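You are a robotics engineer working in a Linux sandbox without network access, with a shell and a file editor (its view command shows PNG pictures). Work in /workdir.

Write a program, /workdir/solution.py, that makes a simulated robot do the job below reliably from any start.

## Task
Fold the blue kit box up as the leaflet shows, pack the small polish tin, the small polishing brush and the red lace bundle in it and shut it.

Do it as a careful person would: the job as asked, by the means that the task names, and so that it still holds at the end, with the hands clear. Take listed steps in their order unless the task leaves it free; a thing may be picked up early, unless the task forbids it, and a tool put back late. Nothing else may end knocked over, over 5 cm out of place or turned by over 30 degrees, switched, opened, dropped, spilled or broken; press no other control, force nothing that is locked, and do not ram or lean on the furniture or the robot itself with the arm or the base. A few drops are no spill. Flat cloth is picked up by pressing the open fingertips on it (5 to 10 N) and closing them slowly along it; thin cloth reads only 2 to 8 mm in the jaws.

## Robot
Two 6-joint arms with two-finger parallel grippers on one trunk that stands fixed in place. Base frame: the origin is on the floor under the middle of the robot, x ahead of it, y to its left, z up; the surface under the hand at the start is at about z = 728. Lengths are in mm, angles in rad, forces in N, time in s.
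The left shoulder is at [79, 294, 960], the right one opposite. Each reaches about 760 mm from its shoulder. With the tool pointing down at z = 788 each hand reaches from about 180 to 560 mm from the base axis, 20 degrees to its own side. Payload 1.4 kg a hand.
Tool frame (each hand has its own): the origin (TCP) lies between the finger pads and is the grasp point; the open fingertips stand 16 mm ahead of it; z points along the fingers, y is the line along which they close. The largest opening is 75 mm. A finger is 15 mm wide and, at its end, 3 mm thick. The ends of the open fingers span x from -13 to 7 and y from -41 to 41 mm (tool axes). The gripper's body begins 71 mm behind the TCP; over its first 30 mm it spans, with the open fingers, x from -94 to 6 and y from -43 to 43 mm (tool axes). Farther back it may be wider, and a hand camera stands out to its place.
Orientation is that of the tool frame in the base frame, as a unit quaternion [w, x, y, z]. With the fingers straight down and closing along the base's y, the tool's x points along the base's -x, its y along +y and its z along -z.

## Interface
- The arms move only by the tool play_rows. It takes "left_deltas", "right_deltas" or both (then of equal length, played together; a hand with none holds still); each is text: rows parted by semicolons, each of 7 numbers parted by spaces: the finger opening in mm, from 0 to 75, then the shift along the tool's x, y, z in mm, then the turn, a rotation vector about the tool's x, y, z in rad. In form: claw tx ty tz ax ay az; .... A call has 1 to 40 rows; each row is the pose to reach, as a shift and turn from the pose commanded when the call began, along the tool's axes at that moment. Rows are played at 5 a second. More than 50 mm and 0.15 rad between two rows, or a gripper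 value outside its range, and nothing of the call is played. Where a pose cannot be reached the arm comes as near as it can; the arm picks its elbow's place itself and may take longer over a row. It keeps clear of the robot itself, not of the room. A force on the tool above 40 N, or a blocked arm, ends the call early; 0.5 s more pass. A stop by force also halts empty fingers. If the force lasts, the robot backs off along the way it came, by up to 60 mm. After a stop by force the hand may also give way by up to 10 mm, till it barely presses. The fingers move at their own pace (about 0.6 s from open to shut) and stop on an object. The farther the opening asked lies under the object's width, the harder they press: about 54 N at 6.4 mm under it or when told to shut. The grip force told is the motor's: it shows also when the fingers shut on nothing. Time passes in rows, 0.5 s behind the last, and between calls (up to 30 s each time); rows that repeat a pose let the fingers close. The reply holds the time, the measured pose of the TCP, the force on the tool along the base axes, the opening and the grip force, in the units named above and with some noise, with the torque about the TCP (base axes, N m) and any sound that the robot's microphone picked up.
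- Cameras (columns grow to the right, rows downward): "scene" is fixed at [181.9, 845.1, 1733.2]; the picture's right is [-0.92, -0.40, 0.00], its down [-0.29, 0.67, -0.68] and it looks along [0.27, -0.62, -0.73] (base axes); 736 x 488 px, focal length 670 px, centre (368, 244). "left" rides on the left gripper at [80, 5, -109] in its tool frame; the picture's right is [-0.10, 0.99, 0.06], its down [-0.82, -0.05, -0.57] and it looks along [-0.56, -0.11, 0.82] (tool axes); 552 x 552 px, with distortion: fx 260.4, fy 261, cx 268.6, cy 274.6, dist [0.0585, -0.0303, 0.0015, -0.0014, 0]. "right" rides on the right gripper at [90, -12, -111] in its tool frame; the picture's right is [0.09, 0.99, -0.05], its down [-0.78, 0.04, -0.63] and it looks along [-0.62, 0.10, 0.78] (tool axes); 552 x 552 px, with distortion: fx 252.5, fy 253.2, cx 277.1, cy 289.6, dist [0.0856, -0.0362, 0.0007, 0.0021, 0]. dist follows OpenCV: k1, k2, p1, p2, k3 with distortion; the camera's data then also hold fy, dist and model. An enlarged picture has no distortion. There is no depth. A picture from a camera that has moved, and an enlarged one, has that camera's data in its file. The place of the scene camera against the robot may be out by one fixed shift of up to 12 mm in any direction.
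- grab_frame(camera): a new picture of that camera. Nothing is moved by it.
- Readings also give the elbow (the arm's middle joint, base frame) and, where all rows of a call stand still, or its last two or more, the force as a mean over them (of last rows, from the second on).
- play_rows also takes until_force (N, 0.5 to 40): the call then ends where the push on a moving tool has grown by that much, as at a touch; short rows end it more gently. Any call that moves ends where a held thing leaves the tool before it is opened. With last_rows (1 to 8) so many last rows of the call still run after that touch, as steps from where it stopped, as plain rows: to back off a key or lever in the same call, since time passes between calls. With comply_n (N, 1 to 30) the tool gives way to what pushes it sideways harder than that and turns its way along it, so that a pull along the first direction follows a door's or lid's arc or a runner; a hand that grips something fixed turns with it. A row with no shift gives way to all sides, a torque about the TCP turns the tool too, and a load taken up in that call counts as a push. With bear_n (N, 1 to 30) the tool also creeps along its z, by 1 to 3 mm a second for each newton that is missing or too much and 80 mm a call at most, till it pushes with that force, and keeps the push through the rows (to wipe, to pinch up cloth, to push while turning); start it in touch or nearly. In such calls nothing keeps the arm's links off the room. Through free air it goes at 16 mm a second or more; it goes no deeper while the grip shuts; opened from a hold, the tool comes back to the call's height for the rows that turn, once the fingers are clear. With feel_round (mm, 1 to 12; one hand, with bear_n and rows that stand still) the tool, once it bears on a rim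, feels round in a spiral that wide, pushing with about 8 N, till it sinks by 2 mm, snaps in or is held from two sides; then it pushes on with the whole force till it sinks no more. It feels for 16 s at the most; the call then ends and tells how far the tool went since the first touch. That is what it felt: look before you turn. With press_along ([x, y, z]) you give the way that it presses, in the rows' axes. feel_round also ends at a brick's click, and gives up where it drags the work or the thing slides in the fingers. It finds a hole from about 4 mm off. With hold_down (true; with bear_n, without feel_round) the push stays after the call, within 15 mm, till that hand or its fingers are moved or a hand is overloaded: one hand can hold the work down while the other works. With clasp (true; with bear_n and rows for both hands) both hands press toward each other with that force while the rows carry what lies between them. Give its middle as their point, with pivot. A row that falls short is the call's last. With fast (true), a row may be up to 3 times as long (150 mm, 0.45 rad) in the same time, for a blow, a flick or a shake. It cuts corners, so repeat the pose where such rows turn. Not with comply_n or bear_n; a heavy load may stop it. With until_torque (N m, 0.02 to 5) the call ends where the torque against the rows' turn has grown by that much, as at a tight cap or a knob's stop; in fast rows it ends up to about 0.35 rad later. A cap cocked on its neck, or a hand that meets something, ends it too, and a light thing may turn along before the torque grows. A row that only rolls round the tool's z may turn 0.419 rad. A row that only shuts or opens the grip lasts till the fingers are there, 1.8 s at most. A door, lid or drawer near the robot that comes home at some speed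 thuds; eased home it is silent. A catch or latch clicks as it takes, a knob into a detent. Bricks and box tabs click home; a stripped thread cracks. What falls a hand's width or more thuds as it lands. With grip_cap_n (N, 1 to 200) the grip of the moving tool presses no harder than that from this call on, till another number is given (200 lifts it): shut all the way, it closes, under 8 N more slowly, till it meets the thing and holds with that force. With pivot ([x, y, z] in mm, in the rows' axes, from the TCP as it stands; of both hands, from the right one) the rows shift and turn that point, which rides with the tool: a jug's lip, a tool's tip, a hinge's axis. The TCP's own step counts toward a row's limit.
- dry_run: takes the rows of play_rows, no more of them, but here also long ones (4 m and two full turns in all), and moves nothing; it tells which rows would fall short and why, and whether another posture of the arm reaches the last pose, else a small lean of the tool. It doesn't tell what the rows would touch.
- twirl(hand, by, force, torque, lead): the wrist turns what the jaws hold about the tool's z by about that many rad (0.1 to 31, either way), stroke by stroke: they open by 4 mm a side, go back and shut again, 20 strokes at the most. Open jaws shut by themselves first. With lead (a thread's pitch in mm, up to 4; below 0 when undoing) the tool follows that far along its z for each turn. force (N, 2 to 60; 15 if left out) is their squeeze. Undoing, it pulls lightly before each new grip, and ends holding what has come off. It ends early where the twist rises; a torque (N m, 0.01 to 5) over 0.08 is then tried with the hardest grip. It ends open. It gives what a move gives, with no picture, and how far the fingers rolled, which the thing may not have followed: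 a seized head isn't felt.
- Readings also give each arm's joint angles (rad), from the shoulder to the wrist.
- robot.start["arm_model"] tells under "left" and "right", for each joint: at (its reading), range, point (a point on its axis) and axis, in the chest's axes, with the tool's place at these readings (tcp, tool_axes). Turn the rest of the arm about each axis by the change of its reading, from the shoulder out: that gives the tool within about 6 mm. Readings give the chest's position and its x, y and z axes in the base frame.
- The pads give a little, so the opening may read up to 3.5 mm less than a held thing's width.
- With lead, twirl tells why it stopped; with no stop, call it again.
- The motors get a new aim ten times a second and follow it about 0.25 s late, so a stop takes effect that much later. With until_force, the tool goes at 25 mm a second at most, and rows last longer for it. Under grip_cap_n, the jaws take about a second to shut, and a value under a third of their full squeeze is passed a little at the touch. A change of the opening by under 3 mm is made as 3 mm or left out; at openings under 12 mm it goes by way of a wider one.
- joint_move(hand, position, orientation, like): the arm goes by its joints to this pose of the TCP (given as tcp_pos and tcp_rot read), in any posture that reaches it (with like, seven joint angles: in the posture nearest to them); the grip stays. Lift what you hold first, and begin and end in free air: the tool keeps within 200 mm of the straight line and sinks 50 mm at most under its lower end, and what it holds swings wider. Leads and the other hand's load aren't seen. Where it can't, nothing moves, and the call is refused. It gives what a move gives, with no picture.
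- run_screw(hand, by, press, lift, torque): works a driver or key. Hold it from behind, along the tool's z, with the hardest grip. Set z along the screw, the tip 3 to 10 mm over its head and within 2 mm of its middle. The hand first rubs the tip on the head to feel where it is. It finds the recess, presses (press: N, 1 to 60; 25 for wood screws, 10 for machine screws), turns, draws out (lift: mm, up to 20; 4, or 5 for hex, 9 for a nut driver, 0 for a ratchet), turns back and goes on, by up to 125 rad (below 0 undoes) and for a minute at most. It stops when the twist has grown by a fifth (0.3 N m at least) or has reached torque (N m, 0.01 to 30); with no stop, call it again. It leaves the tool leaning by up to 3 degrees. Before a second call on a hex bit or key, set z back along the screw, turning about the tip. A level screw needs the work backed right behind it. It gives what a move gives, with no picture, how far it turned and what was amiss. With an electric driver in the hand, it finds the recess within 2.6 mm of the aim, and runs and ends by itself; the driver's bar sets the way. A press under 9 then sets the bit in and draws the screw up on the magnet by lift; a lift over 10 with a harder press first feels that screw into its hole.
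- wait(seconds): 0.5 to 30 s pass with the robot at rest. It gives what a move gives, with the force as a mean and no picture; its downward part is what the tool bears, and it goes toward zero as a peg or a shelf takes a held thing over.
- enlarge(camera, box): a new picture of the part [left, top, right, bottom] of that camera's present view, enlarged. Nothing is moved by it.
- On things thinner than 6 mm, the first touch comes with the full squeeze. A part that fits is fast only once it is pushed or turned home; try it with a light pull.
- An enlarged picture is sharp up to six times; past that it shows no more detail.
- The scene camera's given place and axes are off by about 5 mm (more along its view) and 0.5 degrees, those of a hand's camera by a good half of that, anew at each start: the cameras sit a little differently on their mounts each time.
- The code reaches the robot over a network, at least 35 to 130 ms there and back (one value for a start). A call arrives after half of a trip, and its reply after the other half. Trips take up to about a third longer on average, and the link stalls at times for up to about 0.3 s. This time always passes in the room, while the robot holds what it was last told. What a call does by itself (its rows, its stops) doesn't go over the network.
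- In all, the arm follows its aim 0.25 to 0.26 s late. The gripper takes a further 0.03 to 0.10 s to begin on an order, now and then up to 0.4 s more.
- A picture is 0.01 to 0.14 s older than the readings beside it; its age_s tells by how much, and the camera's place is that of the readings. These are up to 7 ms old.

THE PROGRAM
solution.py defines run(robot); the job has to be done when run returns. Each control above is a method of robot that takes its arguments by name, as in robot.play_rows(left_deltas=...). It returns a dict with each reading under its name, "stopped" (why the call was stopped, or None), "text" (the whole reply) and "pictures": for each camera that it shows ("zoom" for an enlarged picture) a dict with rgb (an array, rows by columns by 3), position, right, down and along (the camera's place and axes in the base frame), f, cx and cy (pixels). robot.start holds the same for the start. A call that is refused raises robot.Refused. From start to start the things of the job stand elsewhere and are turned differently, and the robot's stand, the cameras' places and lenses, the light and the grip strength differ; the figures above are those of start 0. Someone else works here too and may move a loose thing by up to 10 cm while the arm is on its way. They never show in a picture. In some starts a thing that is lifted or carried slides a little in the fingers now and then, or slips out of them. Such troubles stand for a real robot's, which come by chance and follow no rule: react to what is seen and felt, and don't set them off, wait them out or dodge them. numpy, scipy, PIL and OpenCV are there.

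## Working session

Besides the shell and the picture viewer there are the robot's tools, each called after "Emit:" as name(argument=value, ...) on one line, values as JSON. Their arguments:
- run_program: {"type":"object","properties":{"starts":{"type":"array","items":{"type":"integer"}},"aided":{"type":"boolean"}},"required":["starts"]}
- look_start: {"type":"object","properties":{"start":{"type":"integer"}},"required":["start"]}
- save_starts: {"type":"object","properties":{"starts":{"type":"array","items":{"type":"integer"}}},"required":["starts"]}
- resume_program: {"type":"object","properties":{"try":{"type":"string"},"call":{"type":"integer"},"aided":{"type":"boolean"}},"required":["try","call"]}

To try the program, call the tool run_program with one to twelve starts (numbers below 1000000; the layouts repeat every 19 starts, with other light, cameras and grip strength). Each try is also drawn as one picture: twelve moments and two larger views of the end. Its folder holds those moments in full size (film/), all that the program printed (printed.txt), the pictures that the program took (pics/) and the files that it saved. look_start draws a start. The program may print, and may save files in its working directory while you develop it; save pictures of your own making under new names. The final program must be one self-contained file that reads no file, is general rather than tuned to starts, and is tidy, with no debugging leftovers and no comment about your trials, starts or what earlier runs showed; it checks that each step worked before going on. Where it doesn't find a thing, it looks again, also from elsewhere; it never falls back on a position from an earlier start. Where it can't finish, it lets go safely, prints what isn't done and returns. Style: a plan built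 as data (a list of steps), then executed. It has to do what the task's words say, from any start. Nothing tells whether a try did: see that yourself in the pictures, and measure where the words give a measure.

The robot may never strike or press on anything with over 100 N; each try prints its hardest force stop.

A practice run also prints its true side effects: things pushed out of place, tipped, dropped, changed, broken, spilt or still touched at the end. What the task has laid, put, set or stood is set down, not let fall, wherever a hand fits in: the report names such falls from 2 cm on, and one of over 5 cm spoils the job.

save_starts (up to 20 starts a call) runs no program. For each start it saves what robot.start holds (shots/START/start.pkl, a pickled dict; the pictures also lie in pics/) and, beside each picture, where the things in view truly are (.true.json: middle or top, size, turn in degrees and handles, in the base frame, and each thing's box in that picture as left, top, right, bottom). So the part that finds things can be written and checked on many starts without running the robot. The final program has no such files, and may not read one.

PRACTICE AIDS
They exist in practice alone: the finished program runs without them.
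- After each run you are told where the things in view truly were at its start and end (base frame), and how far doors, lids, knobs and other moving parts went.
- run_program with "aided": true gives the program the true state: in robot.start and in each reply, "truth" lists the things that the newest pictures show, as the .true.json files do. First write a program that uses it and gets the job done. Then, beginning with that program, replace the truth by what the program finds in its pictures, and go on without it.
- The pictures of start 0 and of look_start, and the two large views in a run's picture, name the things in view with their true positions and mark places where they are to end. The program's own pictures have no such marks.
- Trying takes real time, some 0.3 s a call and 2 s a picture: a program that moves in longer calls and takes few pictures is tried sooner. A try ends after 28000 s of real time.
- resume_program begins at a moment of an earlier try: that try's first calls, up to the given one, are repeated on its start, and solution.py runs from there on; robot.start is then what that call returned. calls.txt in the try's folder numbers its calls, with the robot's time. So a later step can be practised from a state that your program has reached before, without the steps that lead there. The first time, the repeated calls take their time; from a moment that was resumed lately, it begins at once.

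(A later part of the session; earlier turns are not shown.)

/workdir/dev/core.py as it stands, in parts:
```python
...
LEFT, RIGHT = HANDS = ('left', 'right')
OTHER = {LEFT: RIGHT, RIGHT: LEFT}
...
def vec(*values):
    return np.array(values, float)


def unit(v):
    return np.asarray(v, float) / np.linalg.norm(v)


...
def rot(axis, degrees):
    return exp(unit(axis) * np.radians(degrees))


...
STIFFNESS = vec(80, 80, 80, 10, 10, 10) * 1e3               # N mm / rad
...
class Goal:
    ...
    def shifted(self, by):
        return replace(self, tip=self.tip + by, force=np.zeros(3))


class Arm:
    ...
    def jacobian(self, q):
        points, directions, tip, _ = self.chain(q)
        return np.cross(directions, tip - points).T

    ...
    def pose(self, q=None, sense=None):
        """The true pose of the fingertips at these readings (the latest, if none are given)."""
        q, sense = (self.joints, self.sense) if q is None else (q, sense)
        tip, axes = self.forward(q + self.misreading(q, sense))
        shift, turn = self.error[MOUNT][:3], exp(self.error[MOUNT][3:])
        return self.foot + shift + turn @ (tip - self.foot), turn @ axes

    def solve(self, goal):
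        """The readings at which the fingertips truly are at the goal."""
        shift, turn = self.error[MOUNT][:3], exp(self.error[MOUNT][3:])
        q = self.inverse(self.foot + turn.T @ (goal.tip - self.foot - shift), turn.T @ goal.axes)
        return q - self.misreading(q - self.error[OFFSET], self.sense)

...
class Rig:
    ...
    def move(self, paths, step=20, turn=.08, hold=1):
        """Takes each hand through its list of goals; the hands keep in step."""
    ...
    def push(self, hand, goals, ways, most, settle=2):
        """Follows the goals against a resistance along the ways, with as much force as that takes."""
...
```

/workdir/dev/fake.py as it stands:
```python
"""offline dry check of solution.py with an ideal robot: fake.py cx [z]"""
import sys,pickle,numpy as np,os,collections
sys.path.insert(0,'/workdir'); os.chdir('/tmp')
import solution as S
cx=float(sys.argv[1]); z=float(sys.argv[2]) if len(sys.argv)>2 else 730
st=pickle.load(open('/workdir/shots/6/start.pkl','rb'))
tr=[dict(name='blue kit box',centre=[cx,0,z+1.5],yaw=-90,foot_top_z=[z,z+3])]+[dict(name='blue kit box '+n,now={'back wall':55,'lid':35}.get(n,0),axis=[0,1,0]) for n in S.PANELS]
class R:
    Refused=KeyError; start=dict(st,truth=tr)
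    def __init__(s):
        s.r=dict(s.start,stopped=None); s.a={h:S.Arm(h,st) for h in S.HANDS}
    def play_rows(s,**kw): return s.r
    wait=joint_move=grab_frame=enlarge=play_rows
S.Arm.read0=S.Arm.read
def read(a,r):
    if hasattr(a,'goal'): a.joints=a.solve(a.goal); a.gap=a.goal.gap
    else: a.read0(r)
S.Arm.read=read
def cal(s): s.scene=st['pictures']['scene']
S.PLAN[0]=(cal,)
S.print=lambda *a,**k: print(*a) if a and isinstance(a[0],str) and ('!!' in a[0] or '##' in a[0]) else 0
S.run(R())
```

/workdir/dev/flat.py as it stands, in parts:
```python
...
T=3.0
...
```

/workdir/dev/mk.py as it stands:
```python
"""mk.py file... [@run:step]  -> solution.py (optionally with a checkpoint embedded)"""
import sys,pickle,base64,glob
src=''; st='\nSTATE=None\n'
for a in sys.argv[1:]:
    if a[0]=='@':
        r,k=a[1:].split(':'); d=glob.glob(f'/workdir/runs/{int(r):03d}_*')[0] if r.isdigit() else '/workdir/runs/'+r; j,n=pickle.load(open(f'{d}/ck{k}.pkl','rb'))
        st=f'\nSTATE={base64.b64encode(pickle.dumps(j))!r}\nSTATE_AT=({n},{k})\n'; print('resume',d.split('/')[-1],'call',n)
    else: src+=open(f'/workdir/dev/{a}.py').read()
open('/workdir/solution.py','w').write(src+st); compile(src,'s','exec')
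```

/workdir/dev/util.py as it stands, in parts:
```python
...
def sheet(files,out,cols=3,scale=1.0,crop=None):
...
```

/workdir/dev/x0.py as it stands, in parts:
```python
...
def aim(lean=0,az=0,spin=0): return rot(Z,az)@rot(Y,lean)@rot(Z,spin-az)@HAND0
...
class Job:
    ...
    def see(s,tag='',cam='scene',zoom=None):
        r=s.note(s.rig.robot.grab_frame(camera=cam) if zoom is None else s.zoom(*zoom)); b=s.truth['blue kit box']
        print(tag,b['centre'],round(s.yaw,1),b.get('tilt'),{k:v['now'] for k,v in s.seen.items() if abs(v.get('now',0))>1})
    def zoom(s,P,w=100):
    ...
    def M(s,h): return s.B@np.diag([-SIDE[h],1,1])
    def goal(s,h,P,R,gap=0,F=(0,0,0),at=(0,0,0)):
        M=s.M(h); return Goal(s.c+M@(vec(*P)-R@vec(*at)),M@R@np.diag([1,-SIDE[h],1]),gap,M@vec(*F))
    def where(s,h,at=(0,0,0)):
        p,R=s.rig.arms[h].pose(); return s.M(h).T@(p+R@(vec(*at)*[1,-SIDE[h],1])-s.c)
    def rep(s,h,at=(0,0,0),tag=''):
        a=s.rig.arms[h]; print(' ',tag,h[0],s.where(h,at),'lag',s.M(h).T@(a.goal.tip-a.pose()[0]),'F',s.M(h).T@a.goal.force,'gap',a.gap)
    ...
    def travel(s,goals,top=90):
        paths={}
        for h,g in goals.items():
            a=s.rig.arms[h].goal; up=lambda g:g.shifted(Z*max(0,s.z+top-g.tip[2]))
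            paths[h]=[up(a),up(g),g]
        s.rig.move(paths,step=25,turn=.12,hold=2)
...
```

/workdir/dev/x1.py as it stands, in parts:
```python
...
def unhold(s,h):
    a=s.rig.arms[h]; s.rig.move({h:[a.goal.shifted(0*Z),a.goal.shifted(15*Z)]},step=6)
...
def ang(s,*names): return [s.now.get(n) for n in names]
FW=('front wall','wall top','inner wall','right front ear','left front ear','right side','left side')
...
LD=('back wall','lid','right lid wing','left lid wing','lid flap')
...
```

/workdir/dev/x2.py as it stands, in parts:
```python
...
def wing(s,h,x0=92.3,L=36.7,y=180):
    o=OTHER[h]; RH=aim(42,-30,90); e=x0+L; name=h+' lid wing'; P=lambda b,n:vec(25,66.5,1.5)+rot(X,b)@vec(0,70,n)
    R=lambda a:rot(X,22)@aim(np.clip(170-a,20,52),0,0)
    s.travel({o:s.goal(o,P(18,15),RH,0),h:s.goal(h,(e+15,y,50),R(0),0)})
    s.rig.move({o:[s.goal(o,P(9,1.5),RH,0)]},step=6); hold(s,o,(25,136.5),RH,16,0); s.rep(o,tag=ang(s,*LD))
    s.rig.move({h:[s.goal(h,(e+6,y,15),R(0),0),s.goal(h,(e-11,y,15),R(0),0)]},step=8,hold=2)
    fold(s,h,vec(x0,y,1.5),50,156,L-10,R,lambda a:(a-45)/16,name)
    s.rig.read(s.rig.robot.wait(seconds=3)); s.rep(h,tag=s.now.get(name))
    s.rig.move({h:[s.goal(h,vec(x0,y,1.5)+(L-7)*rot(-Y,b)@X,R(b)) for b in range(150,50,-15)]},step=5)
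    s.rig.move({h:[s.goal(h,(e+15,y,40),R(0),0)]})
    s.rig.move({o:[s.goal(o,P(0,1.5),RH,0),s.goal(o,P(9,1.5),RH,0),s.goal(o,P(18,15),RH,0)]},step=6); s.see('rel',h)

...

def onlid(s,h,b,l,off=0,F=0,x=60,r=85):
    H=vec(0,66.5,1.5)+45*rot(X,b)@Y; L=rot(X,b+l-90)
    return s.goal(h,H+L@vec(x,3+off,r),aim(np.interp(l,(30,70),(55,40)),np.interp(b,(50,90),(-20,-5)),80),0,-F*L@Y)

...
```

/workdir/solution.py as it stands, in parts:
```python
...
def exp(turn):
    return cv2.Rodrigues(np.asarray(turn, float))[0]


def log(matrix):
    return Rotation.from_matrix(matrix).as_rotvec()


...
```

```bash
cd /workdir; head -31 runs/042_start6/printed.txt | cut -c1-150 | sed -n '2,11p;22,31p'
```

```text
  [17.4, 0.0, 99.1, 53.7, 0.0] r [ 26.6 134.6   1.3] lag [-1.6  1.9  1.7] F [  0.   0. -16.] gap 0.0
   70 58 r21.8 [0.3 0.3] 61.8
   78 71 r21.6 [0.5 0.5] 72.6
   91 86 r21.1 [0.7 0.7] 87.5
   106 96 r20.5 [1.  1.3] 99.4
   116 109 r20.9 [1.  1.9] 116.6
   129 132 r20.4 [1.  1.7] 147.6
   152 158 r24.6 [1.  1.2] 172.0
  172.0 l [ 70.3 178.2   8.7] lag [-0.9  2.   3.6] F [-4.8  0.  -6.9] gap 0.0
rel [390.0, 33.0, 741.0] -91.1 0 {'back wall': 17.4, 'right lid wing': 99.1, 'left lid wing': 100.7, 'right back ear': 89.6, 'left back ear': 86.9, 'r
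 [391.0, 33.0, 741.0] -91.1 0 {'left side': 89.2, 'inner wall': 94.7, 'wall top': 84.4, 'front wall': 89.4, 'right lid wing': 99.0, 'left back ear': 8
## 15 lower right
  [90.5, 84.4, 94.7, 90.0, None, 89.6, 89.2] l [ 57.3 -62.8  42.5] lag [-7.3  0.8  5.6] F [  0.   4. -22.] gap 5.0
  [None, 11.3, 99.0, None, 61.0] r [ 69.6 104.7 117.4] lag [-9.6 -1.2  8.9] F [ 0.  -1.5  0.3] gap 0.0
  [None, 28.2, 99.0, 100.6, 61.0] r [ 64.1  55.4 126.3] lag [-4.1  0.8  4.4] F [ 0.  -2.5 -0.4] gap 0.0
  [None, 48.6, 99.0, 100.6, 61.0] r [ 63.5  23.6 117.2] lag [-3.5  9.7  7.6] F [-0.2 -2.5 -0.6] gap 0.0
  [None, 58.0, 99.0, 100.6, 61.0] r [ 62.3   4.9 110. ] lag [-2.3 14.   7.1] F [ 0.5 -1.8 -1. ] gap 0.0
  [None, 61.8, 99.0, 100.6, 60.7] r [ 60.2  -2.1 103.9] lag [-0.2  8.5  2.7] F [ 0.2 -1.6 -2.6] gap 0.0
  [None, 70.9, 99.0, 100.6, 48.9] r [58.6 -0.5 98.2] lag [ 1.4 -3.5 -4.1] F [-0.2 -1.9 -3.7] gap 0.0
   l [ 58.2 -60.8  42.3] lag [-8.2 -1.2  5.9] F [  0.   4. -22.] gap 6.7
```

```bash
cd /workdir/dev; python3 - <<'E'
s=open('x2.py').read()
s=s[:s.index('def onlid')].replace("50,156,L-10","50,150,L-8")
s+='''
def onlid(s,h,b,l,off=0,F=0,x=None,r=90):
    H=vec(0,66.5,1.5)+45*rot(X,b)@Y; L=rot(X,b+l-90); x=x or np.interp(b,(50,80),(60,42))
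    return s.goal(h,H+L@vec(x,3+off,r),aim(np.interp(l,(30,70),(55,42)),np.interp(b,(50,90),(-20,0)),80),0,-F*L@Y)
def wall(s,o,lean,gap,P,F=(0,0,0)): return s.goal(o,(-20,*P),rot(X,lean)@aim(28,0,90),gap,F,(4,-gap/2,0))
def psi(s,h): p=s.where(h); return round(np.degrees(np.arctan2(p[2]-48,66.5-p[1])),1)
def pushlid(s,h,A,most=8,settle=2):
    G=[onlid(s,h,*a) for a in A]; s.rig.push(h,G,[unit(g.force) for g in G],most,settle); s.rep(h,tag=(psi(s,h),ang(s,*LD)))
def lower(s,h):
    o=OTHER[h]
    s.travel({o:wall(s,o,38,5,(-62,56)),h:onlid(s,h,40,6,22,x=130)},100)
    s.rig.move({o:[wall(s,o,38,5,(-62,48)),wall(s,o,38,5,(-62,48),(0,0,-12)),wall(s,o,38,5,(-62,48),(0,2,-22))]},hold=2); s.rep(o,(4,-2.5,0),tag=ang(s,*FW))
    s.rig.move({h:[onlid(s,h,40,6,22)]},step=10)
    for A in [(55,8,10,1),(70,10,4,1.5)],[(85,18,0,2)]:
        s.rig.move({h:[onlid(s,h,*a) for a in A]},step=10,hold=2); s.rep(h,tag=ang(s,*LD))
    for l in 25,40,56: pushlid(s,h,[(90,l,0,2)],settle=1)
    s.rep(o,(4,-2.5,0)); s.see('',o)
def tuck(s,h):
    o=OTHER[h]
    s.rig.move({o:[wall(s,o,38,5,(-62,49)),wall(s,o,42,17,(-60,58)),wall(s,o,42,17,(-55.5,51))]},hold=2); s.rig.move({o:[wall(s,o,42,17,(-55,44),(0,0,-2))]},hold=2); s.rep(o,(4,-8.5,0),tag=ang(s,*LD))
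    pushlid(s,h,[(90,64,0,2)])
    for lean,P in (35,(-55,43)),(28,(-54,39)),(21,(-53.5,35)): s.rig.move({o:[wall(s,o,lean,17,P,(0,0,-3))]},hold=2); s.rep(o,(4,-8.5,0),tag=ang(s,*LD))
    s.see('',zoom=((0,-40,60),60))
    for l,F in (66,3),(70,4),(75,5),(79,6): pushlid(s,h,[(90,l,0,F)],16)
    s.see('',o)
    s.rig.move({o:[wall(s,o,25,17,(-59,50)),wall(s,o,30,17,(-95,62))]},step=6); s.rep(h,tag=ang(s,*LD))
    for l,F in (84,6),(90,8),(90,15),(90,20): s.rig.move({h:[onlid(s,h,90,l,0,F)]},hold=2); s.rep(h,tag=ang(s,*LD))
    s.rig.read(s.rig.robot.wait(seconds=5)); unhold(s,h); s.rig.move({h:[s.rig.arms[h].goal.shifted(60*Z)]})
    for i in range(3): s.rig.read(s.rig.robot.wait(seconds=5)); print(ang(s,*LD))
    s.see('',o)
PLAN=PLAN[:11]+[(wings,),(wing,RIGHT),(wing,LEFT),(back,RIGHT),(lower,RIGHT),(tuck,RIGHT)]
'''
open('x2.py','w').write(s)
E
python3 mk.py core flat x0 x1 x2; python3 fake.py 390 | tail -8;  python3 mk.py core flat x0 x1 x2 @42:15
```

```text
## 16 tuck right
  !! arms -7
  !! arms -7
  !! arms -7
  !! arms -14
  !! arms -14
  !! arms -14
  !! arms -18
resume 042_start6 call 252
```

```bash
cd /workdir/dev; sed -i 's/(-20,\*P),rot(X,lean)@aim(28,0,90)/(-5,*P),rot(X,lean)@aim(33,0,90)/; s/(30,70),(55,42)/(30,70),(55,47)/' x2.py; python3 mk.py core flat x0 x1 x2; python3 fake.py 390 | tail -3;  python3 mk.py core flat x0 x1 x2 @42:15
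```

```text
## 14 back right
## 15 lower right
## 16 tuck right
resume 042_start6 call 252
```

Emit:
resume_program(try="042_start6", call=252, aided=true)

```text
start 6: the program ran to its end; ended at 602 s after 46 calls; force stops 0; side effects: none; picture: runs/043_start6/film.png
truly, at the start (base frame, mm): blue kit box middle [394.0, 36.0, 741.0], turned -90.0 degrees; small polish tin middle [453.0, 265.0, 749.0], turned 18.0 degrees; blue kit box inside top [396.0, 36.0, 742.0], turned -90.0 degrees; small polishing brush middle [353.0, 343.0, 750.0], turned 163.0 degrees; red lace bundle middle [319.0, -270.0, 748.0], turned -14.0 degrees; blue kit box right front ear middle [302.0, -83.0, 741.0], turned to -0.0 degrees (shut 90.0, open 0.0); blue kit box wall top middle [279.0, 37.0, 741.0], turned to -0.0 degrees (shut 90.0, open 0.0); blue kit box inner wall middle [254.0, 37.0, 741.0], turned to 0.0 degrees (shut 90.0, open 0.0); blue kit box front wall middle [305.0, 36.0, 741.0], turned to -0.0 degrees (shut 90.0, open 0.0); blue kit box left front ear middle [303.0, 155.0, 741.0], turned to -0.0 degrees (shut 90.0, open 0.0); blue kit box right side middle [393.0, -83.0, 741.0], turned to 0.0 degrees (shut 90.0, open 0.0); blue kit box left side middle [395.0, 155.0, 741.0], turned to 0.0 degrees (shut 90.0, open 0.0); blue kit box left back ear middle [484.0, 154.0, 741.0], turned to 0.0 degrees (shut 90.0, open 0.0); blue kit box right back ear middle [482.0, -84.0, 741.0], turned to 0.0 degrees (shut 90.0, open 0.0); blue kit box back wall middle [483.0, 35.0, 741.0], turned to -0.0 degrees (shut 90.0, open 0.0); blue kit box left lid wing middle [571.0, 143.0, 741.0], turned to 0.0 degrees (shut 90.0, open 0.0)
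truly, at the end (base frame, mm): blue kit box middle [313.0, 76.0, 741.0], turned -128.0 degrees; blue kit box inside top [314.0, 75.0, 742.0], turned -128.0 degrees; red lace bundle middle [319.0, -270.0, 748.0], turned -14.0 degrees; blue kit box lid middle [388.0, 17.0, 837.0], turned to 39.4 degrees (shut 90.0, open 0.0); blue kit box lid flap middle [375.0, 27.0, 907.0], turned to 61.1 degrees (shut 90.0, open 0.0); blue kit box right lid wing middle [320.0, -43.0, 840.0], turned to 98.9 degrees (shut 90.0, open 0.0); blue kit box wall top middle [263.0, 115.0, 786.0], turned to 85.6 degrees (shut 90.0, open 0.0); blue kit box inner wall middle [266.0, 112.0, 764.0], turned to 93.4 degrees (shut 90.0, open 0.0); blue kit box right side middle [254.0, -1.0, 763.0], turned to 89.6 degrees (shut 90.0, open 0.0); blue kit box front wall middle [260.0, 117.0, 763.0], turned to 89.4 degrees (shut 90.0, open 0.0); blue kit box right back ear middle [319.0, -19.0, 763.0], turned to 90.0 degrees (shut 90.0, open 0.0); blue kit box back wall middle [377.0, 26.0, 758.0], turned to 50.8 degrees (shut 90.0, open 0.0); blue kit box left back ear middle [407.0, 93.0, 763.0], turned to 87.6 degrees (shut 90.0, open 0.0); blue kit box left side middle [372.0, 152.0, 763.0], turned to 89.2 degrees (shut 90.0, open 0.0); blue kit box left lid wing middle [429.0, 98.0, 840.0], turned to 100.5 degrees (shut 90.0, open 0.0); shaped foam pad middle [396.0, -389.0, 744.0], turned 15.0 degrees
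truly, parts that move: blue kit box right front ear turns from 90 (shut) to 0 (open) degrees: -0 at the start, -0 to -0 on the way, -0 at the end; blue kit box wall top turns from 90 (shut) to 0 (open) degrees: -0 at the start, -0 to 85.6 on the way, 85.6 at the end; blue kit box inner wall turns from 90 (shut) to 0 (open) degrees: 0 at the start, 0 to 94.7 on the way, 93.4 at the end; blue kit box front wall turns from 90 (shut) to 0 (open) degrees: -0 at the start, -0 to 90.6 on the way, 89.4 at the end; blue kit box left front ear turns from 90 (shut) to 0 (open) degrees: -0 at the start, -0 to 89.6 on the way, 89.6 at the end; blue kit box right side turns from 90 (shut) to 0 (open) degrees: 0 at the start, 0 to 89.6 on the way, 89.6 at the end; blue kit box left side turns from 90 (shut) to 0 (open) degrees: 0 at the start, 0 to 89.2 on the way, 89.2 at the end; blue kit box left back ear turns from 90 (shut) to 0 (open) degrees: 0 at the start, 0 to 90 on the way, 87.6 at the end
 'right side': 89.6, 'left lid wing': 100.6, 'right back ear': 90.1, 'left side': 89.2}
## 16 tuck right
  [90.5, 60.8, 98.9, 100.5, 56.9] l [ -8.7 -54.6  43.9] lag [ 3.6 -0.3  0.1] F [ 0.  0. -2.] gap 16.8
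  (np.float64(28.8), [90.4, 61.2, 98.9, 100.5, 56.7]) r [ 45.9 -10.9  90.5] lag [-3.9 -2.2 -1.9] F [-1.9 -0.8 -3.3] gap 0.0
  [86.7, 63.8, 98.9, 100.5, 57.1] l [ -6.9 -55.3  44.4] lag [ 1.7  0.3 -1.2] F [ 0.  0. -3.] gap 16.8
  [82.8, 66.0, 98.9, 100.5, 63.1] l [ -7.3 -54.2  42.6] lag [ 2.1  0.2 -3.5] F [ 0.  0. -3.] gap 16.8
  [82.3, 64.8, 98.9, 100.5, 75.0] l [ -8.5 -52.6  40.1] lag [ 3.3 -0.8 -4.8] F [ 0.  0. -3.] gap 16.8
 [404.0, 24.0, 741.0] -104.5 0 {'wall top': 84.8, 'front wall': 89.4, 'inner wall': 94.2, 'lid': 64.8, 'lid flap': 75.0, 'right lid wing': 98.9, 'left front ear': 89.6, 'right back ear': 89.0, 'right side': 89.6, 'back wall': 82.3, 'left lid wing': 100.5}
  (np.float64(36.3), [82.4, 64.6, 98.9, 100.5, 76.4]) r [33.7 -1.6 98. ] lag [  8.3 -12.9 -12.1] F [ 0.5 -3.  -4.7] gap 0.0
  (np.float64(33.1), [83.0, 66.7, 98.9, 100.5, 82.2]) r [32.8 -1.8 92.4] lag [  9.2 -15.3 -12.3] F [-0.4 -3.3 -7. ] gap 0.0
  (np.float64(32.5), [82.9, 66.7, 98.9, 100.5, 82.2]) r [31.3  1.8 89.2] lag [ 10.7 -21.4 -16.6] F [ 0.9 -3.7 -6.7] gap 0.0
  (np.float64(32.6), [82.9, 66.7, 98.9, 100.5, 82.3]) r [29.4  5.3 87.1] lag [ 12.6 -26.6 -20.4] F [ 0.8 -3.4 -8. ] gap 0.0
 [404.0, 24.0, 741.0] -104.5 0 {'wall top': 84.8, 'front wall': 89.4, 'inner wall': 94.2, 'lid': 66.7, 'lid flap': 82.3, 'right lid wing': 98.9, 'right side': 89.6, 'right back ear': 89.0, 'back wall': 82.9, 'left lid wing': 100.5, 'left side': 89.2}
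  [90.6, 66.9, 98.9, 100.5, 92.4] r [ 45.7 -18.7  62.8] lag [-3.7 -2.6  3.8] F [ 0.8 -3.4 -8. ] gap 0.0
  [90.5, 66.9, 98.9, 100.5, 92.3] r [42.3 -9.8 61.2] lag [ -0.3 -12.9  -2.3] F [-0.  -0.6 -6. ] gap 0.0
  [90.5, 66.8, 98.9, 100.5, 92.4] r [38.8 -1.4 56.2] lag [  3.2 -22.1  -6.7] F [ 0. -0. -8.] gap 0.0
  [90.5, 66.7, 98.9, 100.5, 92.6] r [39.9  3.8 51.6] lag [  2.1 -27.3  -2.1] F [ -0.  -0. -15.] gap 0.0
  [90.5, 46.1, 98.9, 100.5, 61.3] r [44.   9.2 44.9] lag [ -2.  -32.7   4.6] F [  0.  -0. -20.] gap 0.0
[50.8, 39.4, 98.9, None, 61.1]
[50.8, 39.4, 98.9, None, 61.1]
[50.8, 39.4, 98.9, None, 61.1]
 [313.0, 76.0, 741.0] -127.7 0 {'lid': 39.4, 'lid flap': 61.1, 'right lid wing': 98.9, 'wall top': 85.6, 'inner wall': 93.4, 'right side': 89.6, 'front wall': 89.4, 'right back ear': 90.0, 'back wall': 50.8, 'left back ear': 87.6, 'left side': 89.2}
```

```bash
cd /workdir/dev
python3 - <<'E'
s=open('x2.py').read()
s=s[:s.index('def onlid')]
s+='''
def servo(s,h,G,lo,hi,settle=1,keep=True):
    arm=s.rig.arms[h]; M=s.M(h); extra=getattr(s,'extra',np.zeros(3))*keep
    for g in G+G[-1:]*settle:
        f=np.clip(M.T@g.force+extra,lo,hi); s.rig.move({h:[replace(g,force=M@f)]},step=6,hold=2)
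        j=arm.jacobian(arm.joints); extra=f-M.T@g.force+.5*M.T@np.linalg.solve(j/STIFFNESS@j.T,g.tip-arm.pose()[0])
    s.extra=extra
FAR=(4,-20,0); NEAR=(4,20,0)
def onlid(s,h,b,l,off=0,F=(0,0,0),x=None,r=98):
    H=vec(0,66.5,1.5)+45*rot(X,b)@Y; t=b+l; L=rot(X,t-90); x=np.interp(t,(50,85),(55,0)) if x is None else x
    az=np.interp(t,(50,90),(-20,0))
    return s.goal(h,H+L@vec(x,2+off,r),aim(55,az,az+np.interp(t,(90,136,158),(0,40,64))),40,F,FAR)
def psi(s,h): p=s.where(h,FAR); return '%.1f r%.0f'%(np.degrees(np.arctan2(p[2]-48,72-p[1])),np.hypot(p[2]-48,72-p[1]))
def lower(s,h):
    o=OTHER[h]; R=aim(55,0,90); P=vec(64,-63.2,36); rep=lambda:s.rep(h,FAR,tag=(psi(s,h),ang(s,*LD)))
    s.travel({o:s.goal(o,P+[10,0,25],R,28),h:onlid(s,h,40,6,28,x=130)},100)
    s.rig.move({o:[s.goal(o,P,R,28)]},step=10); s.rig.move({o:[s.goal(o,P,R,5)]},hold=4); s.rep(o,tag=ang(s,*FW))
    s.rig.move({h:[onlid(s,h,40,6,28)]},step=10)
    for A in [(55,8,14,(0,-.7,.3)),(70,10,5,(0,-1.2,0))],[(80,18,0,(0,-1.7,0))]:
        s.rig.move({h:[onlid(s,h,*a) for a in A]},step=10,hold=2); rep()
    for l,F in (32,(0,-1.7,-.7)),(45,(0,-1.2,-1.5)),(56,(0,-.6,-2)):
        servo(s,h,[onlid(s,h,82,l,0,F)],(-1,-3,-4),(1,0,1)); rep()
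    s.rig.move({o:[s.goal(o,P,R,28)]},hold=3); s.rig.move({o:[s.goal(o,P+[45,0,28],R,28),s.goal(o,(160,-50,80),R,28)]}); rep()
    for l in 64,73: servo(s,h,[onlid(s,h,83,l,0,(0,-.3,-2.2))],(-.5,-1,-5),(.5,.5,0)); rep()
    R=aim(14,0,0); g=lambda P,F=0:s.goal(o,P,R,70,(0,0,-F),(0,-35,0))
    s.rig.move({o:[g((190,60,50)),g((170,98,15)),g((62,98,8)),g((62,80,3))]},hold=2); s.rig.move({o:[g((62,80,0)),g((62,80,0),14)]}); s.rep(o,(0,-35,0)); s.see('',o)
def tuck(s,h):
    o=OTHER[h]; rep=lambda:s.rep(h,NEAR,tag=(psi(s,h),ang(s,*LD)))
    R=lambda t:rot(X,np.interp(t,(0,30),(0,18)))@aim(55,0,np.interp(t,(-22,0,30),(64,90,105)))
    far=s.where(h,FAR)
    servo(s,h,[s.goal(h,far,R(t),40,(0,0,-2.2),FAR) for t in (-8,4)],(-.5,-1,-5),(.5,1,0)); rep()
    for y,z,t,Fy,Fz in (-55,79,10,2,-2.5),(-50,76,16,4,-2.5),(-46,73,22,6,-2.5),(-47,66,25,6,-2.5),(-49,59,28,6,-2.5),(-51,53,30,6,-2.5):
        servo(s,h,[s.goal(h,(0,y,z),R(t),40,(0,Fy,Fz),NEAR)],(-1,0,-6),(1,12,0)); rep()
    s.see('',o); far=s.where(h,FAR)
    s.rig.move({h:[s.goal(h,far,R(t),40,(0,Fy,-3),FAR) for t,Fy in ((20,2),(0,0),(-15,0))]},step=6,hold=2); rep()
    for F in 5,10,15,20: s.rig.move({h:[s.goal(h,(0,far[1]-3,48),R(-15),40,(0,0,-F),FAR)]},hold=2); rep()
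    s.rig.read(s.rig.robot.wait(seconds=5)); unhold(s,o); s.rig.move({o:[s.rig.arms[o].goal.shifted(s.M(o)@[80,20,60])]}); unhold(s,h); s.rig.move({h:[s.rig.arms[h].goal.shifted(60*Z)]})
    for i in range(3): s.rig.read(s.rig.robot.wait(seconds=5)); print(ang(s,*LD))
    s.see('',o)
PLAN=PLAN[:11]+[(wings,),(wing,RIGHT),(wing,LEFT),(back,RIGHT),(lower,RIGHT),(tuck,RIGHT)]
'''
open('x2.py','w').write(s)
s=open('x0.py').read()
s=s.replace("""{k:v['now'] for k,v in s.seen.items() if abs(v.get('now',0))>1})""","""' '.join('%s=%.0f'%(''.join(w[0] for w in k.split()),v['now']) for k,v in s.seen.items() if abs(v.get('now',0))>1))""")
open('x0.py','w').write(s)
E
python3 mk.py core flat x0 x1 x2; python3 fake.py 390 | tail -12;  python3 mk.py core flat x0 x1 x2 @42:15
```

```text
  !! right body 1 table 62 
## 11 wings
  !! left body 1 table 40 
  !! right body 1 table 40 
## 12 wing right
## 13 wing left
## 14 back right
## 15 lower right
  !! left body 102 table 15 
  !! left body 102 table 15 
  !! left body 102 table 15 
## 16 tuck right
resume 042_start6 call 252
```

Emit:
resume_program(try="042_start6", call=252, aided=true)

```text
start 6: the program crashed; ended at 570 s after 25 calls; force stops 0; side effects: kit box front is still touched; kit box right dust is still touched; kit box left dust is still touched; kit box lid is still touched; picture: runs/044_start6/film.png
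truly, at the start (base frame, mm): blue kit box middle [394.0, 36.0, 741.0], turned -90.0 degrees; small polish tin middle [453.0, 265.0, 749.0], turned 18.0 degrees; blue kit box inside top [396.0, 36.0, 742.0], turned -90.0 degrees; small polishing brush middle [353.0, 343.0, 750.0], turned 163.0 degrees; red lace bundle middle [319.0, -270.0, 748.0], turned -14.0 degrees; blue kit box right front ear middle [302.0, -83.0, 741.0], turned to -0.0 degrees (shut 90.0, open 0.0); blue kit box wall top middle [279.0, 37.0, 741.0], turned to -0.0 degrees (shut 90.0, open 0.0); blue kit box inner wall middle [254.0, 37.0, 741.0], turned to 0.0 degrees (shut 90.0, open 0.0); blue kit box front wall middle [305.0, 36.0, 741.0], turned to -0.0 degrees (shut 90.0, open 0.0); blue kit box left front ear middle [303.0, 155.0, 741.0], turned to -0.0 degrees (shut 90.0, open 0.0); blue kit box right side middle [393.0, -83.0, 741.0], turned to 0.0 degrees (shut 90.0, open 0.0); blue kit box left side middle [395.0, 155.0, 741.0], turned to 0.0 degrees (shut 90.0, open 0.0); blue kit box left back ear middle [484.0, 154.0, 741.0], turned to 0.0 degrees (shut 90.0, open 0.0); blue kit box right back ear middle [482.0, -84.0, 741.0], turned to 0.0 degrees (shut 90.0, open 0.0); blue kit box back wall middle [483.0, 35.0, 741.0], turned to -0.0 degrees (shut 90.0, open 0.0); blue kit box left lid wing middle [571.0, 143.0, 741.0], turned to 0.0 degrees (shut 90.0, open 0.0)
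truly, at the end (base frame, mm): blue kit box middle [164.0, 62.0, 739.0], turned -90.0 degrees; small polish tin middle [453.0, 265.0, 749.0], turned 18.0 degrees; blue kit box inside top [165.0, 62.0, 741.0], turned -90.0 degrees; small polishing brush middle [353.0, 343.0, 750.0], turned 163.0 degrees; red lace bundle middle [319.0, -270.0, 748.0], turned -14.0 degrees; blue kit box lid middle [198.0, 62.0, 860.0], turned to 30.1 degrees (shut 90.0, open 0.0); blue kit box back wall middle [228.0, 62.0, 784.0], turned to 69.4 degrees (shut 90.0, open 0.0); blue kit box right back ear middle [217.0, -9.0, 781.0], turned to 89.9 degrees (shut 90.0, open 0.0); blue kit box right lid wing middle [183.0, -29.0, 854.0], turned to 93.1 degrees (shut 90.0, open 0.0); blue kit box lid flap middle [151.0, 61.0, 914.0], turned to 60.5 degrees (shut 90.0, open 0.0); blue kit box right side middle [157.0, -35.0, 760.0], turned to 89.6 degrees (shut 90.0, open 0.0); blue kit box left side middle [156.0, 159.0, 761.0], turned to 89.0 degrees (shut 90.0, open 0.0); blue kit box inner wall middle [100.0, 62.0, 742.0], turned to 95.3 degrees (shut 90.0, open 0.0); box leaflet middle [768.0, 67.0, 872.0], turned -90.0 degrees
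truly, parts that move: blue kit box right front ear turns from 90 (shut) to 0 (open) degrees: -0 at the start, -0 to -0 on the way, -0 at the end; blue kit box wall top turns from 90 (shut) to 0 (open) degrees: -0 at the start, -0 to 84.5 on the way, 83.8 at the end; blue kit box inner wall turns from 90 (shut) to 0 (open) degrees: 0 at the start, 0 to 96 on the way, 95.3 at the end; blue kit box front wall turns from 90 (shut) to 0 (open) degrees: -0 at the start, -0 to 90 on the way, 89.4 at the end; blue kit box left front ear turns from 90 (shut) to 0 (open) degrees: -0 at the start, -0 to 89.6 on the way, 89.6 at the end; blue kit box right side turns from 90 (shut) to 0 (open) degrees: 0 at the start, 0 to 89.6 on the way, 89.6 at the end; blue kit box left side turns from 90 (shut) to 0 (open) degrees: 0 at the start, 0 to 89.2 on the way, 89 at the end; blue kit box left back ear turns from 90 (shut) to 0 (open) degrees: 0 at the start, 0 to 90.1 on the way, 87.9 at the end
6.6 10.2] F [ 0.  -1.2  0. ] gap 40.1
  ('80.8 r92', [86.3, 13.0, 99.0, 100.6, 60.9]) r [ -1.1  57.2 139.2] lag [1.2 5.1 4. ] F [ 0.  -1.7  0. ] gap 40.1
  ('64.9 r94', [90.6, 22.2, 99.0, 100.6, 60.9]) r [  1.6  32.2 132.9] lag [-1.7  2.5  3.5] F [-0.2 -1.5 -0.5] gap 40.1
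  ('57.1 r95', [90.6, 29.6, 99.0, 100.6, 60.5]) r [ -0.7  20.2 128.1] lag [ 0.5 -4.6 -2.6] F [-0.4 -1.1 -1.3] gap 40.1
  ('56.9 r100', [90.5, 29.8, 99.0, 100.6, 60.0]) r [ -4.4  17.4 131.7] lag [  3.9 -15.4 -18.4] F [-0.8 -1.7 -3.6] gap 40.1
  !! left body 105 table 15 
  ('42.7 r103', [90.6, 39.0, 99.0, 100.6, 60.6]) r [ -1.6  -4.1 118.2] lag [ 1.5  5.7 -4.9] F [-0.8 -1.7 -3.6] gap 40.3
  ('23.9 r99', [48.8, 22.5, 98.9, 100.6, 60.5]) r [ 10.  -18.2  88. ] lag [-9.2  8.7 13.3] F [-0.5 -0.3 -4.2] gap 40.1
  ('17.6 r95', [48.8, 22.5, 98.9, 100.6, 60.5]) r [  5.8 -18.6  76.6] lag [-5.2  1.7 11.4] F [-0.4  0.1 -1.9] gap 40.1
   l [65.4 80.3  0.2] lag [-3.2 -0.5  0.9] F [  0.   0. -14.] gap 69.1
 [163.0, 58.0, 741.0] -97.0 0 l=22 lf=60 rlw=99 llw=101 bw=49 rbe=90 lbe=88 rs=90 ls=89 wt=84 iw=95
## 16 tuck right
  ('169.9 r140', [48.8, 22.5, 98.9, 100.6, 60.5]) r [  7.5 170.3  70.2] lag [-2.   1.3  3.9] F [ 0.5 -0.1  0. ] gap 40.1
  !! right body -24 table 58 
Traceback (most recent call last):
  File "solution.py", line 433, in run
    print('##',k,f.__name__,*args); f(job,*args)
                                    ~^^^^^^^^^^^
  File "solution.py", line 645, in tuck
    servo(s,h,[s.goal(h,(0,y,z),R(t),40,(0,Fy,Fz),NEAR)],(-1,0,-6),(1,12,0)); rep()
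    ~~~~~^^^^^^^^^^^^^^^^^^^^^^^^^^^^^^^^^^^^^^^^^^^^^^^^^^^^^^^^^^^^^^^^^^^
  File "solution.py", line 617, in servo
    f=np.clip(M.T@g.force+extra,lo,hi); s.rig.move({h:[replace(g,force=M@f)]},step=6,hold=2)
                                        ~~~~~~~~~~^^^^^^^^^^^^^^^^^^^^^^^^^^^^^^^^^^^^^^^^^^
  File "solution.py", line 235, in move
    self.play(orders)
    ~~~~~~~~~^^^^^^^^
  File "solution.py", line 428, in play
    pl(o)
    ~~^^^
  File "solution.py", line 259, in play
    raise Failed(f'a move was cut short ({reply["stopped"] or short[0]})')
<run_path>.Failed: a move was cut short (right hand out of reach, approached as far as the arm can: row 24 (row 24: the arm would meet the robot's body; short by 7.0 mm and 0.0 rad))
```

```bash
cd /workdir; head -6 runs/044_start6/printed.txt | cut -c1-150; ls runs/044_start6/film; tail -26 runs/044_start6/calls.txt | head -16 | tr '\n' ';'; cd dev; python3 -c "
from util import *; import glob
sheet(sorted(glob.glob('../runs/044_start6/film/*.png'))[2:8],'/tmp/s.png',3,1.0,(150,30,600,400))"
```

```text
## 15 lower right
  !! left body 105 table 15 
  !! left body 105 table 15 
  [90.0, 84.5, 96.0, None, 89.6, None, 89.1] l [ 66.5 -65.1  33.9] lag [-2.5  1.9  2.1] F [0. 0. 0.] gap 8.9
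  ('108.3 r85', [73.7, 12.1, 99.0, 100.6, 60.9]) r [  7.6  98.8 129.2] lag [ 0.5  6.6 10.2] F [ 0.  -1.2  0. ] gap 40.1
  ('80.8 r92', [86.3, 13.0, 99.0, 100.6, 60.9]) r [ -1.1  57.2 139.2] lag [1.2 5.1 4. ] F [ 0.  -1.7  0. ] gap 40.1
00_512s.png
01_512s.png
02_540s.png
03_540s.png
04_540s.png
05_540s.png
06_570s.png
07_570s.png
08_570s.png
09_570s.png
10_570s.png
11_570s.png
252 512.0 s grab_frame;253 518.1 s play_rows;254 519.5 s play_rows;255 521.7 s play_rows;256 524.2 s play_rows;257 527.6 s play_rows;258 529.7 s play_rows;259 531.9 s play_rows;260 533.2 s play_rows;261 535.2 s play_rows;262 536.4 s play_rows;263 538.3 s play_rows;264 539.5 s play_rows;265 541.2 s play_rows;266 543.3 s play_rows;267 545.1 s play_rows;
```

View /tmp/s.png

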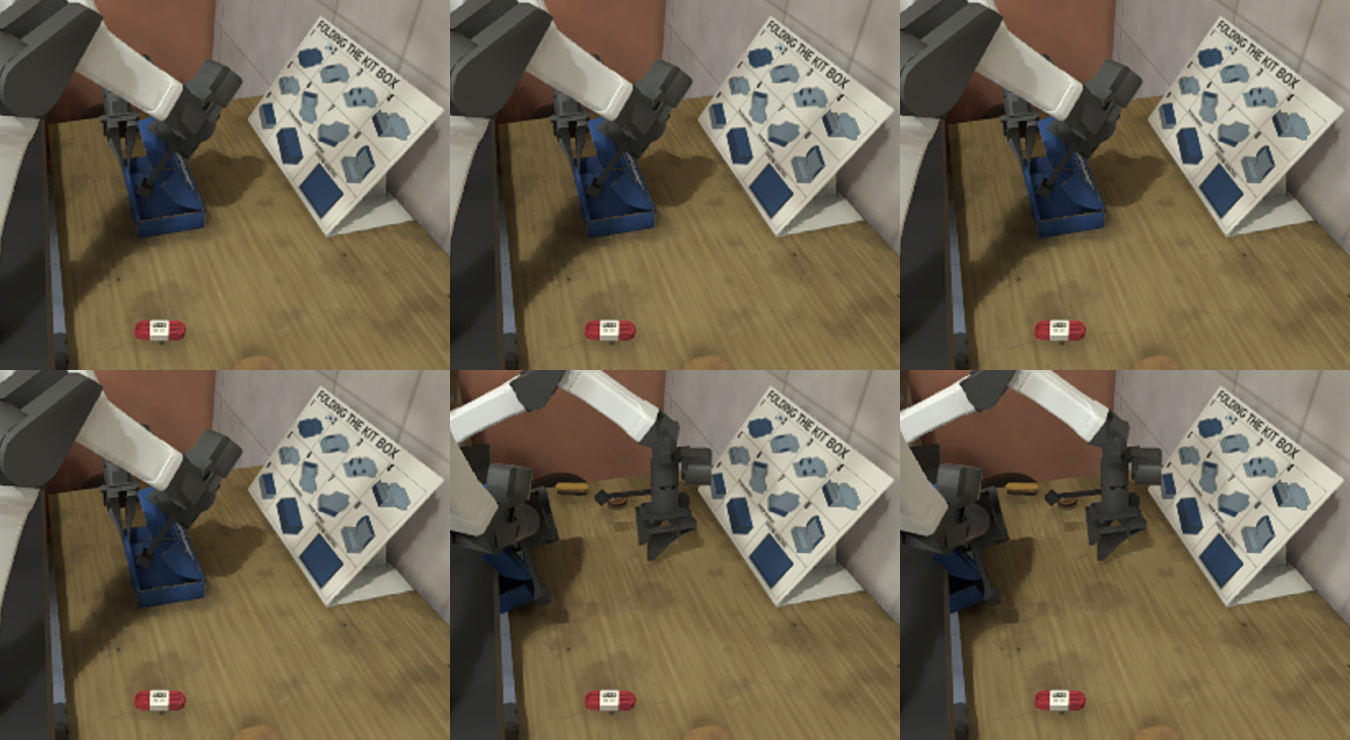

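```bash
cd /workdir/dev
python3 - <<'E'
s=open('x2.py').read()
a=s.index('def servo'); b=s.index('FAR=')
s=s[:a]+'''def servo(s,h,G,lo,hi,settle=1):
    arm=s.rig.arms[h]; o=OTHER[h]; other=s.rig.arms[o]; M=s.M(h); extra=getattr(s,'extra',np.zeros(3))
    for g in G+G[-1:]*settle:
        p,R=other.pose(); T=exp(Z*log(R@s.held[1].T)[2]); g=replace(g,tip=s.held[0]+(p-s.held[0])*[1,1,0]+T@(g.tip-s.held[0]))
        f=np.clip(M.T@g.force+extra,lo,hi); s.rig.move({h:[replace(g,force=M@f)],o:[replace(other.goal,force=M@vec(-f[0],-f[1],-8))]},step=6,hold=2)
        j=arm.jacobian(arm.joints); extra=f-M.T@g.force+.5*M.T@np.linalg.solve(j/STIFFNESS@j.T,g.tip-arm.pose()[0])
    s.extra=extra; p,R=other.pose(); print('      B',M.T@(p-s.held[0]),np.degrees(M.T@log(R@s.held[1].T)),other.gap)
'''+s[b:s.index('def lower')]
s+='''
GR=aim(57,0,90); GP=vec(79,-63.2,41.5)
def lower(s,h):
    o=OTHER[h]; R=GR; P=GP; rep=lambda:s.rep(h,FAR,tag=(psi(s,h),ang(s,*LD)))
    s.travel({o:s.goal(o,P+[0,0,22],R,28),h:onlid(s,h,40,6,28,x=130)},100)
    s.rig.move({o:[s.goal(o,P,R,28)]},step=10,hold=3); s.rig.move({o:[s.goal(o,P,R,2)]},hold=4); s.rep(o,tag=ang(s,*FW))
    s.rig.move({h:[onlid(s,h,40,6,28)],o:[s.goal(o,P,R,2,(0,0,-8))]},step=10); s.held=s.rig.arms[o].pose(); s.rep(o)
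    for A in [(55,8,14,(0,-.7,.3)),(70,10,5,(0,-1.2,0))],[(85,13,0,(0,-1.7,0))]:
        s.rig.move({h:[onlid(s,h,*a) for a in A]},step=10,hold=2); rep()
    for l,F in (26,(0,-1.7,-.7)),(39,(0,-1.4,-1.5)),(50,(0,-1,-2)),(60,(0,-.7,-2.2)),(68,(0,-.5,-2.2)):
        servo(s,h,[onlid(s,h,88,l,0,F)],(-1,-3,-4),(1,0,1)); rep()
    s.see('',o)
def tuck(s,h):
    o=OTHER[h]; rep=lambda:s.rep(h,NEAR,tag=(psi(s,h),ang(s,*LD))); s.held=s.rig.arms[o].pose()
    R=lambda t:rot(X,np.interp(t,(0,30),(0,18)))@aim(55,0,np.interp(t,(-22,0,30),(64,90,105)))
    far=s.where(h,FAR)
    servo(s,h,[s.goal(h,far,R(t),40,(0,0,-2.2),FAR) for t in (-8,4)],(-.5,-1,-5),(.5,1,0)); rep()
    for y,z,t,Fy,Fz in (-55,79,10,2,-2.5),(-49,76,16,4,-2.5),(-43,73,22,6,-2.5),(-44,67,25,6,-2.5),(-46,61,28,6,-2.5):
        servo(s,h,[s.goal(h,(0,y,z),R(t),40,(0,Fy,Fz),NEAR)],(-1,0,-6),(1,12,0)); rep()
    s.see('',o); far=s.where(h,FAR)
    s.rig.move({h:[s.goal(h,far,R(t),40,(0,Fy,-3),FAR) for t,Fy in ((20,0),(0,0),(-15,0))],o:[s.rig.arms[o].goal.shifted(0*Z)]},step=6,hold=2); rep()
    s.rig.move({o:[s.goal(o,GP,GR,16)]},hold=3); s.rig.move({o:[s.goal(o,GP-50*GR[:,2],GR,16)]},step=10); rep()
    for F in 5,10,15,20: s.rig.move({h:[s.goal(h,(0,far[1]-3,48),R(-15),40,(0,0,-F),FAR)]},hold=2); rep()
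    s.rig.read(s.rig.robot.wait(seconds=5)); unhold(s,h); s.rig.move({h:[s.rig.arms[h].goal.shifted(60*Z)]})
    for i in range(3): s.rig.read(s.rig.robot.wait(seconds=5)); print(ang(s,*LD))
    s.see('',o)
PLAN=PLAN[:11]+[(wings,),(wing,RIGHT),(wing,LEFT),(back,RIGHT),(lower,RIGHT),(tuck,RIGHT)]
LD=('back wall','lid','lid flap')
'''
open('x2.py','w').write(s)
E
python3 mk.py core flat x0 x1 x2; python3 fake.py 390 | tail -4;  python3 mk.py core flat x0 x1 x2 @42:15; sed -i 's/tb<20/tb<10/' x0.py ../solution.py
```

```text
  !! left body 102 table 15 
  !! left body 102 table 15 
  !! left body 102 table 15 
  !! left body 102 table 20 
resume 042_start6 call 252
```

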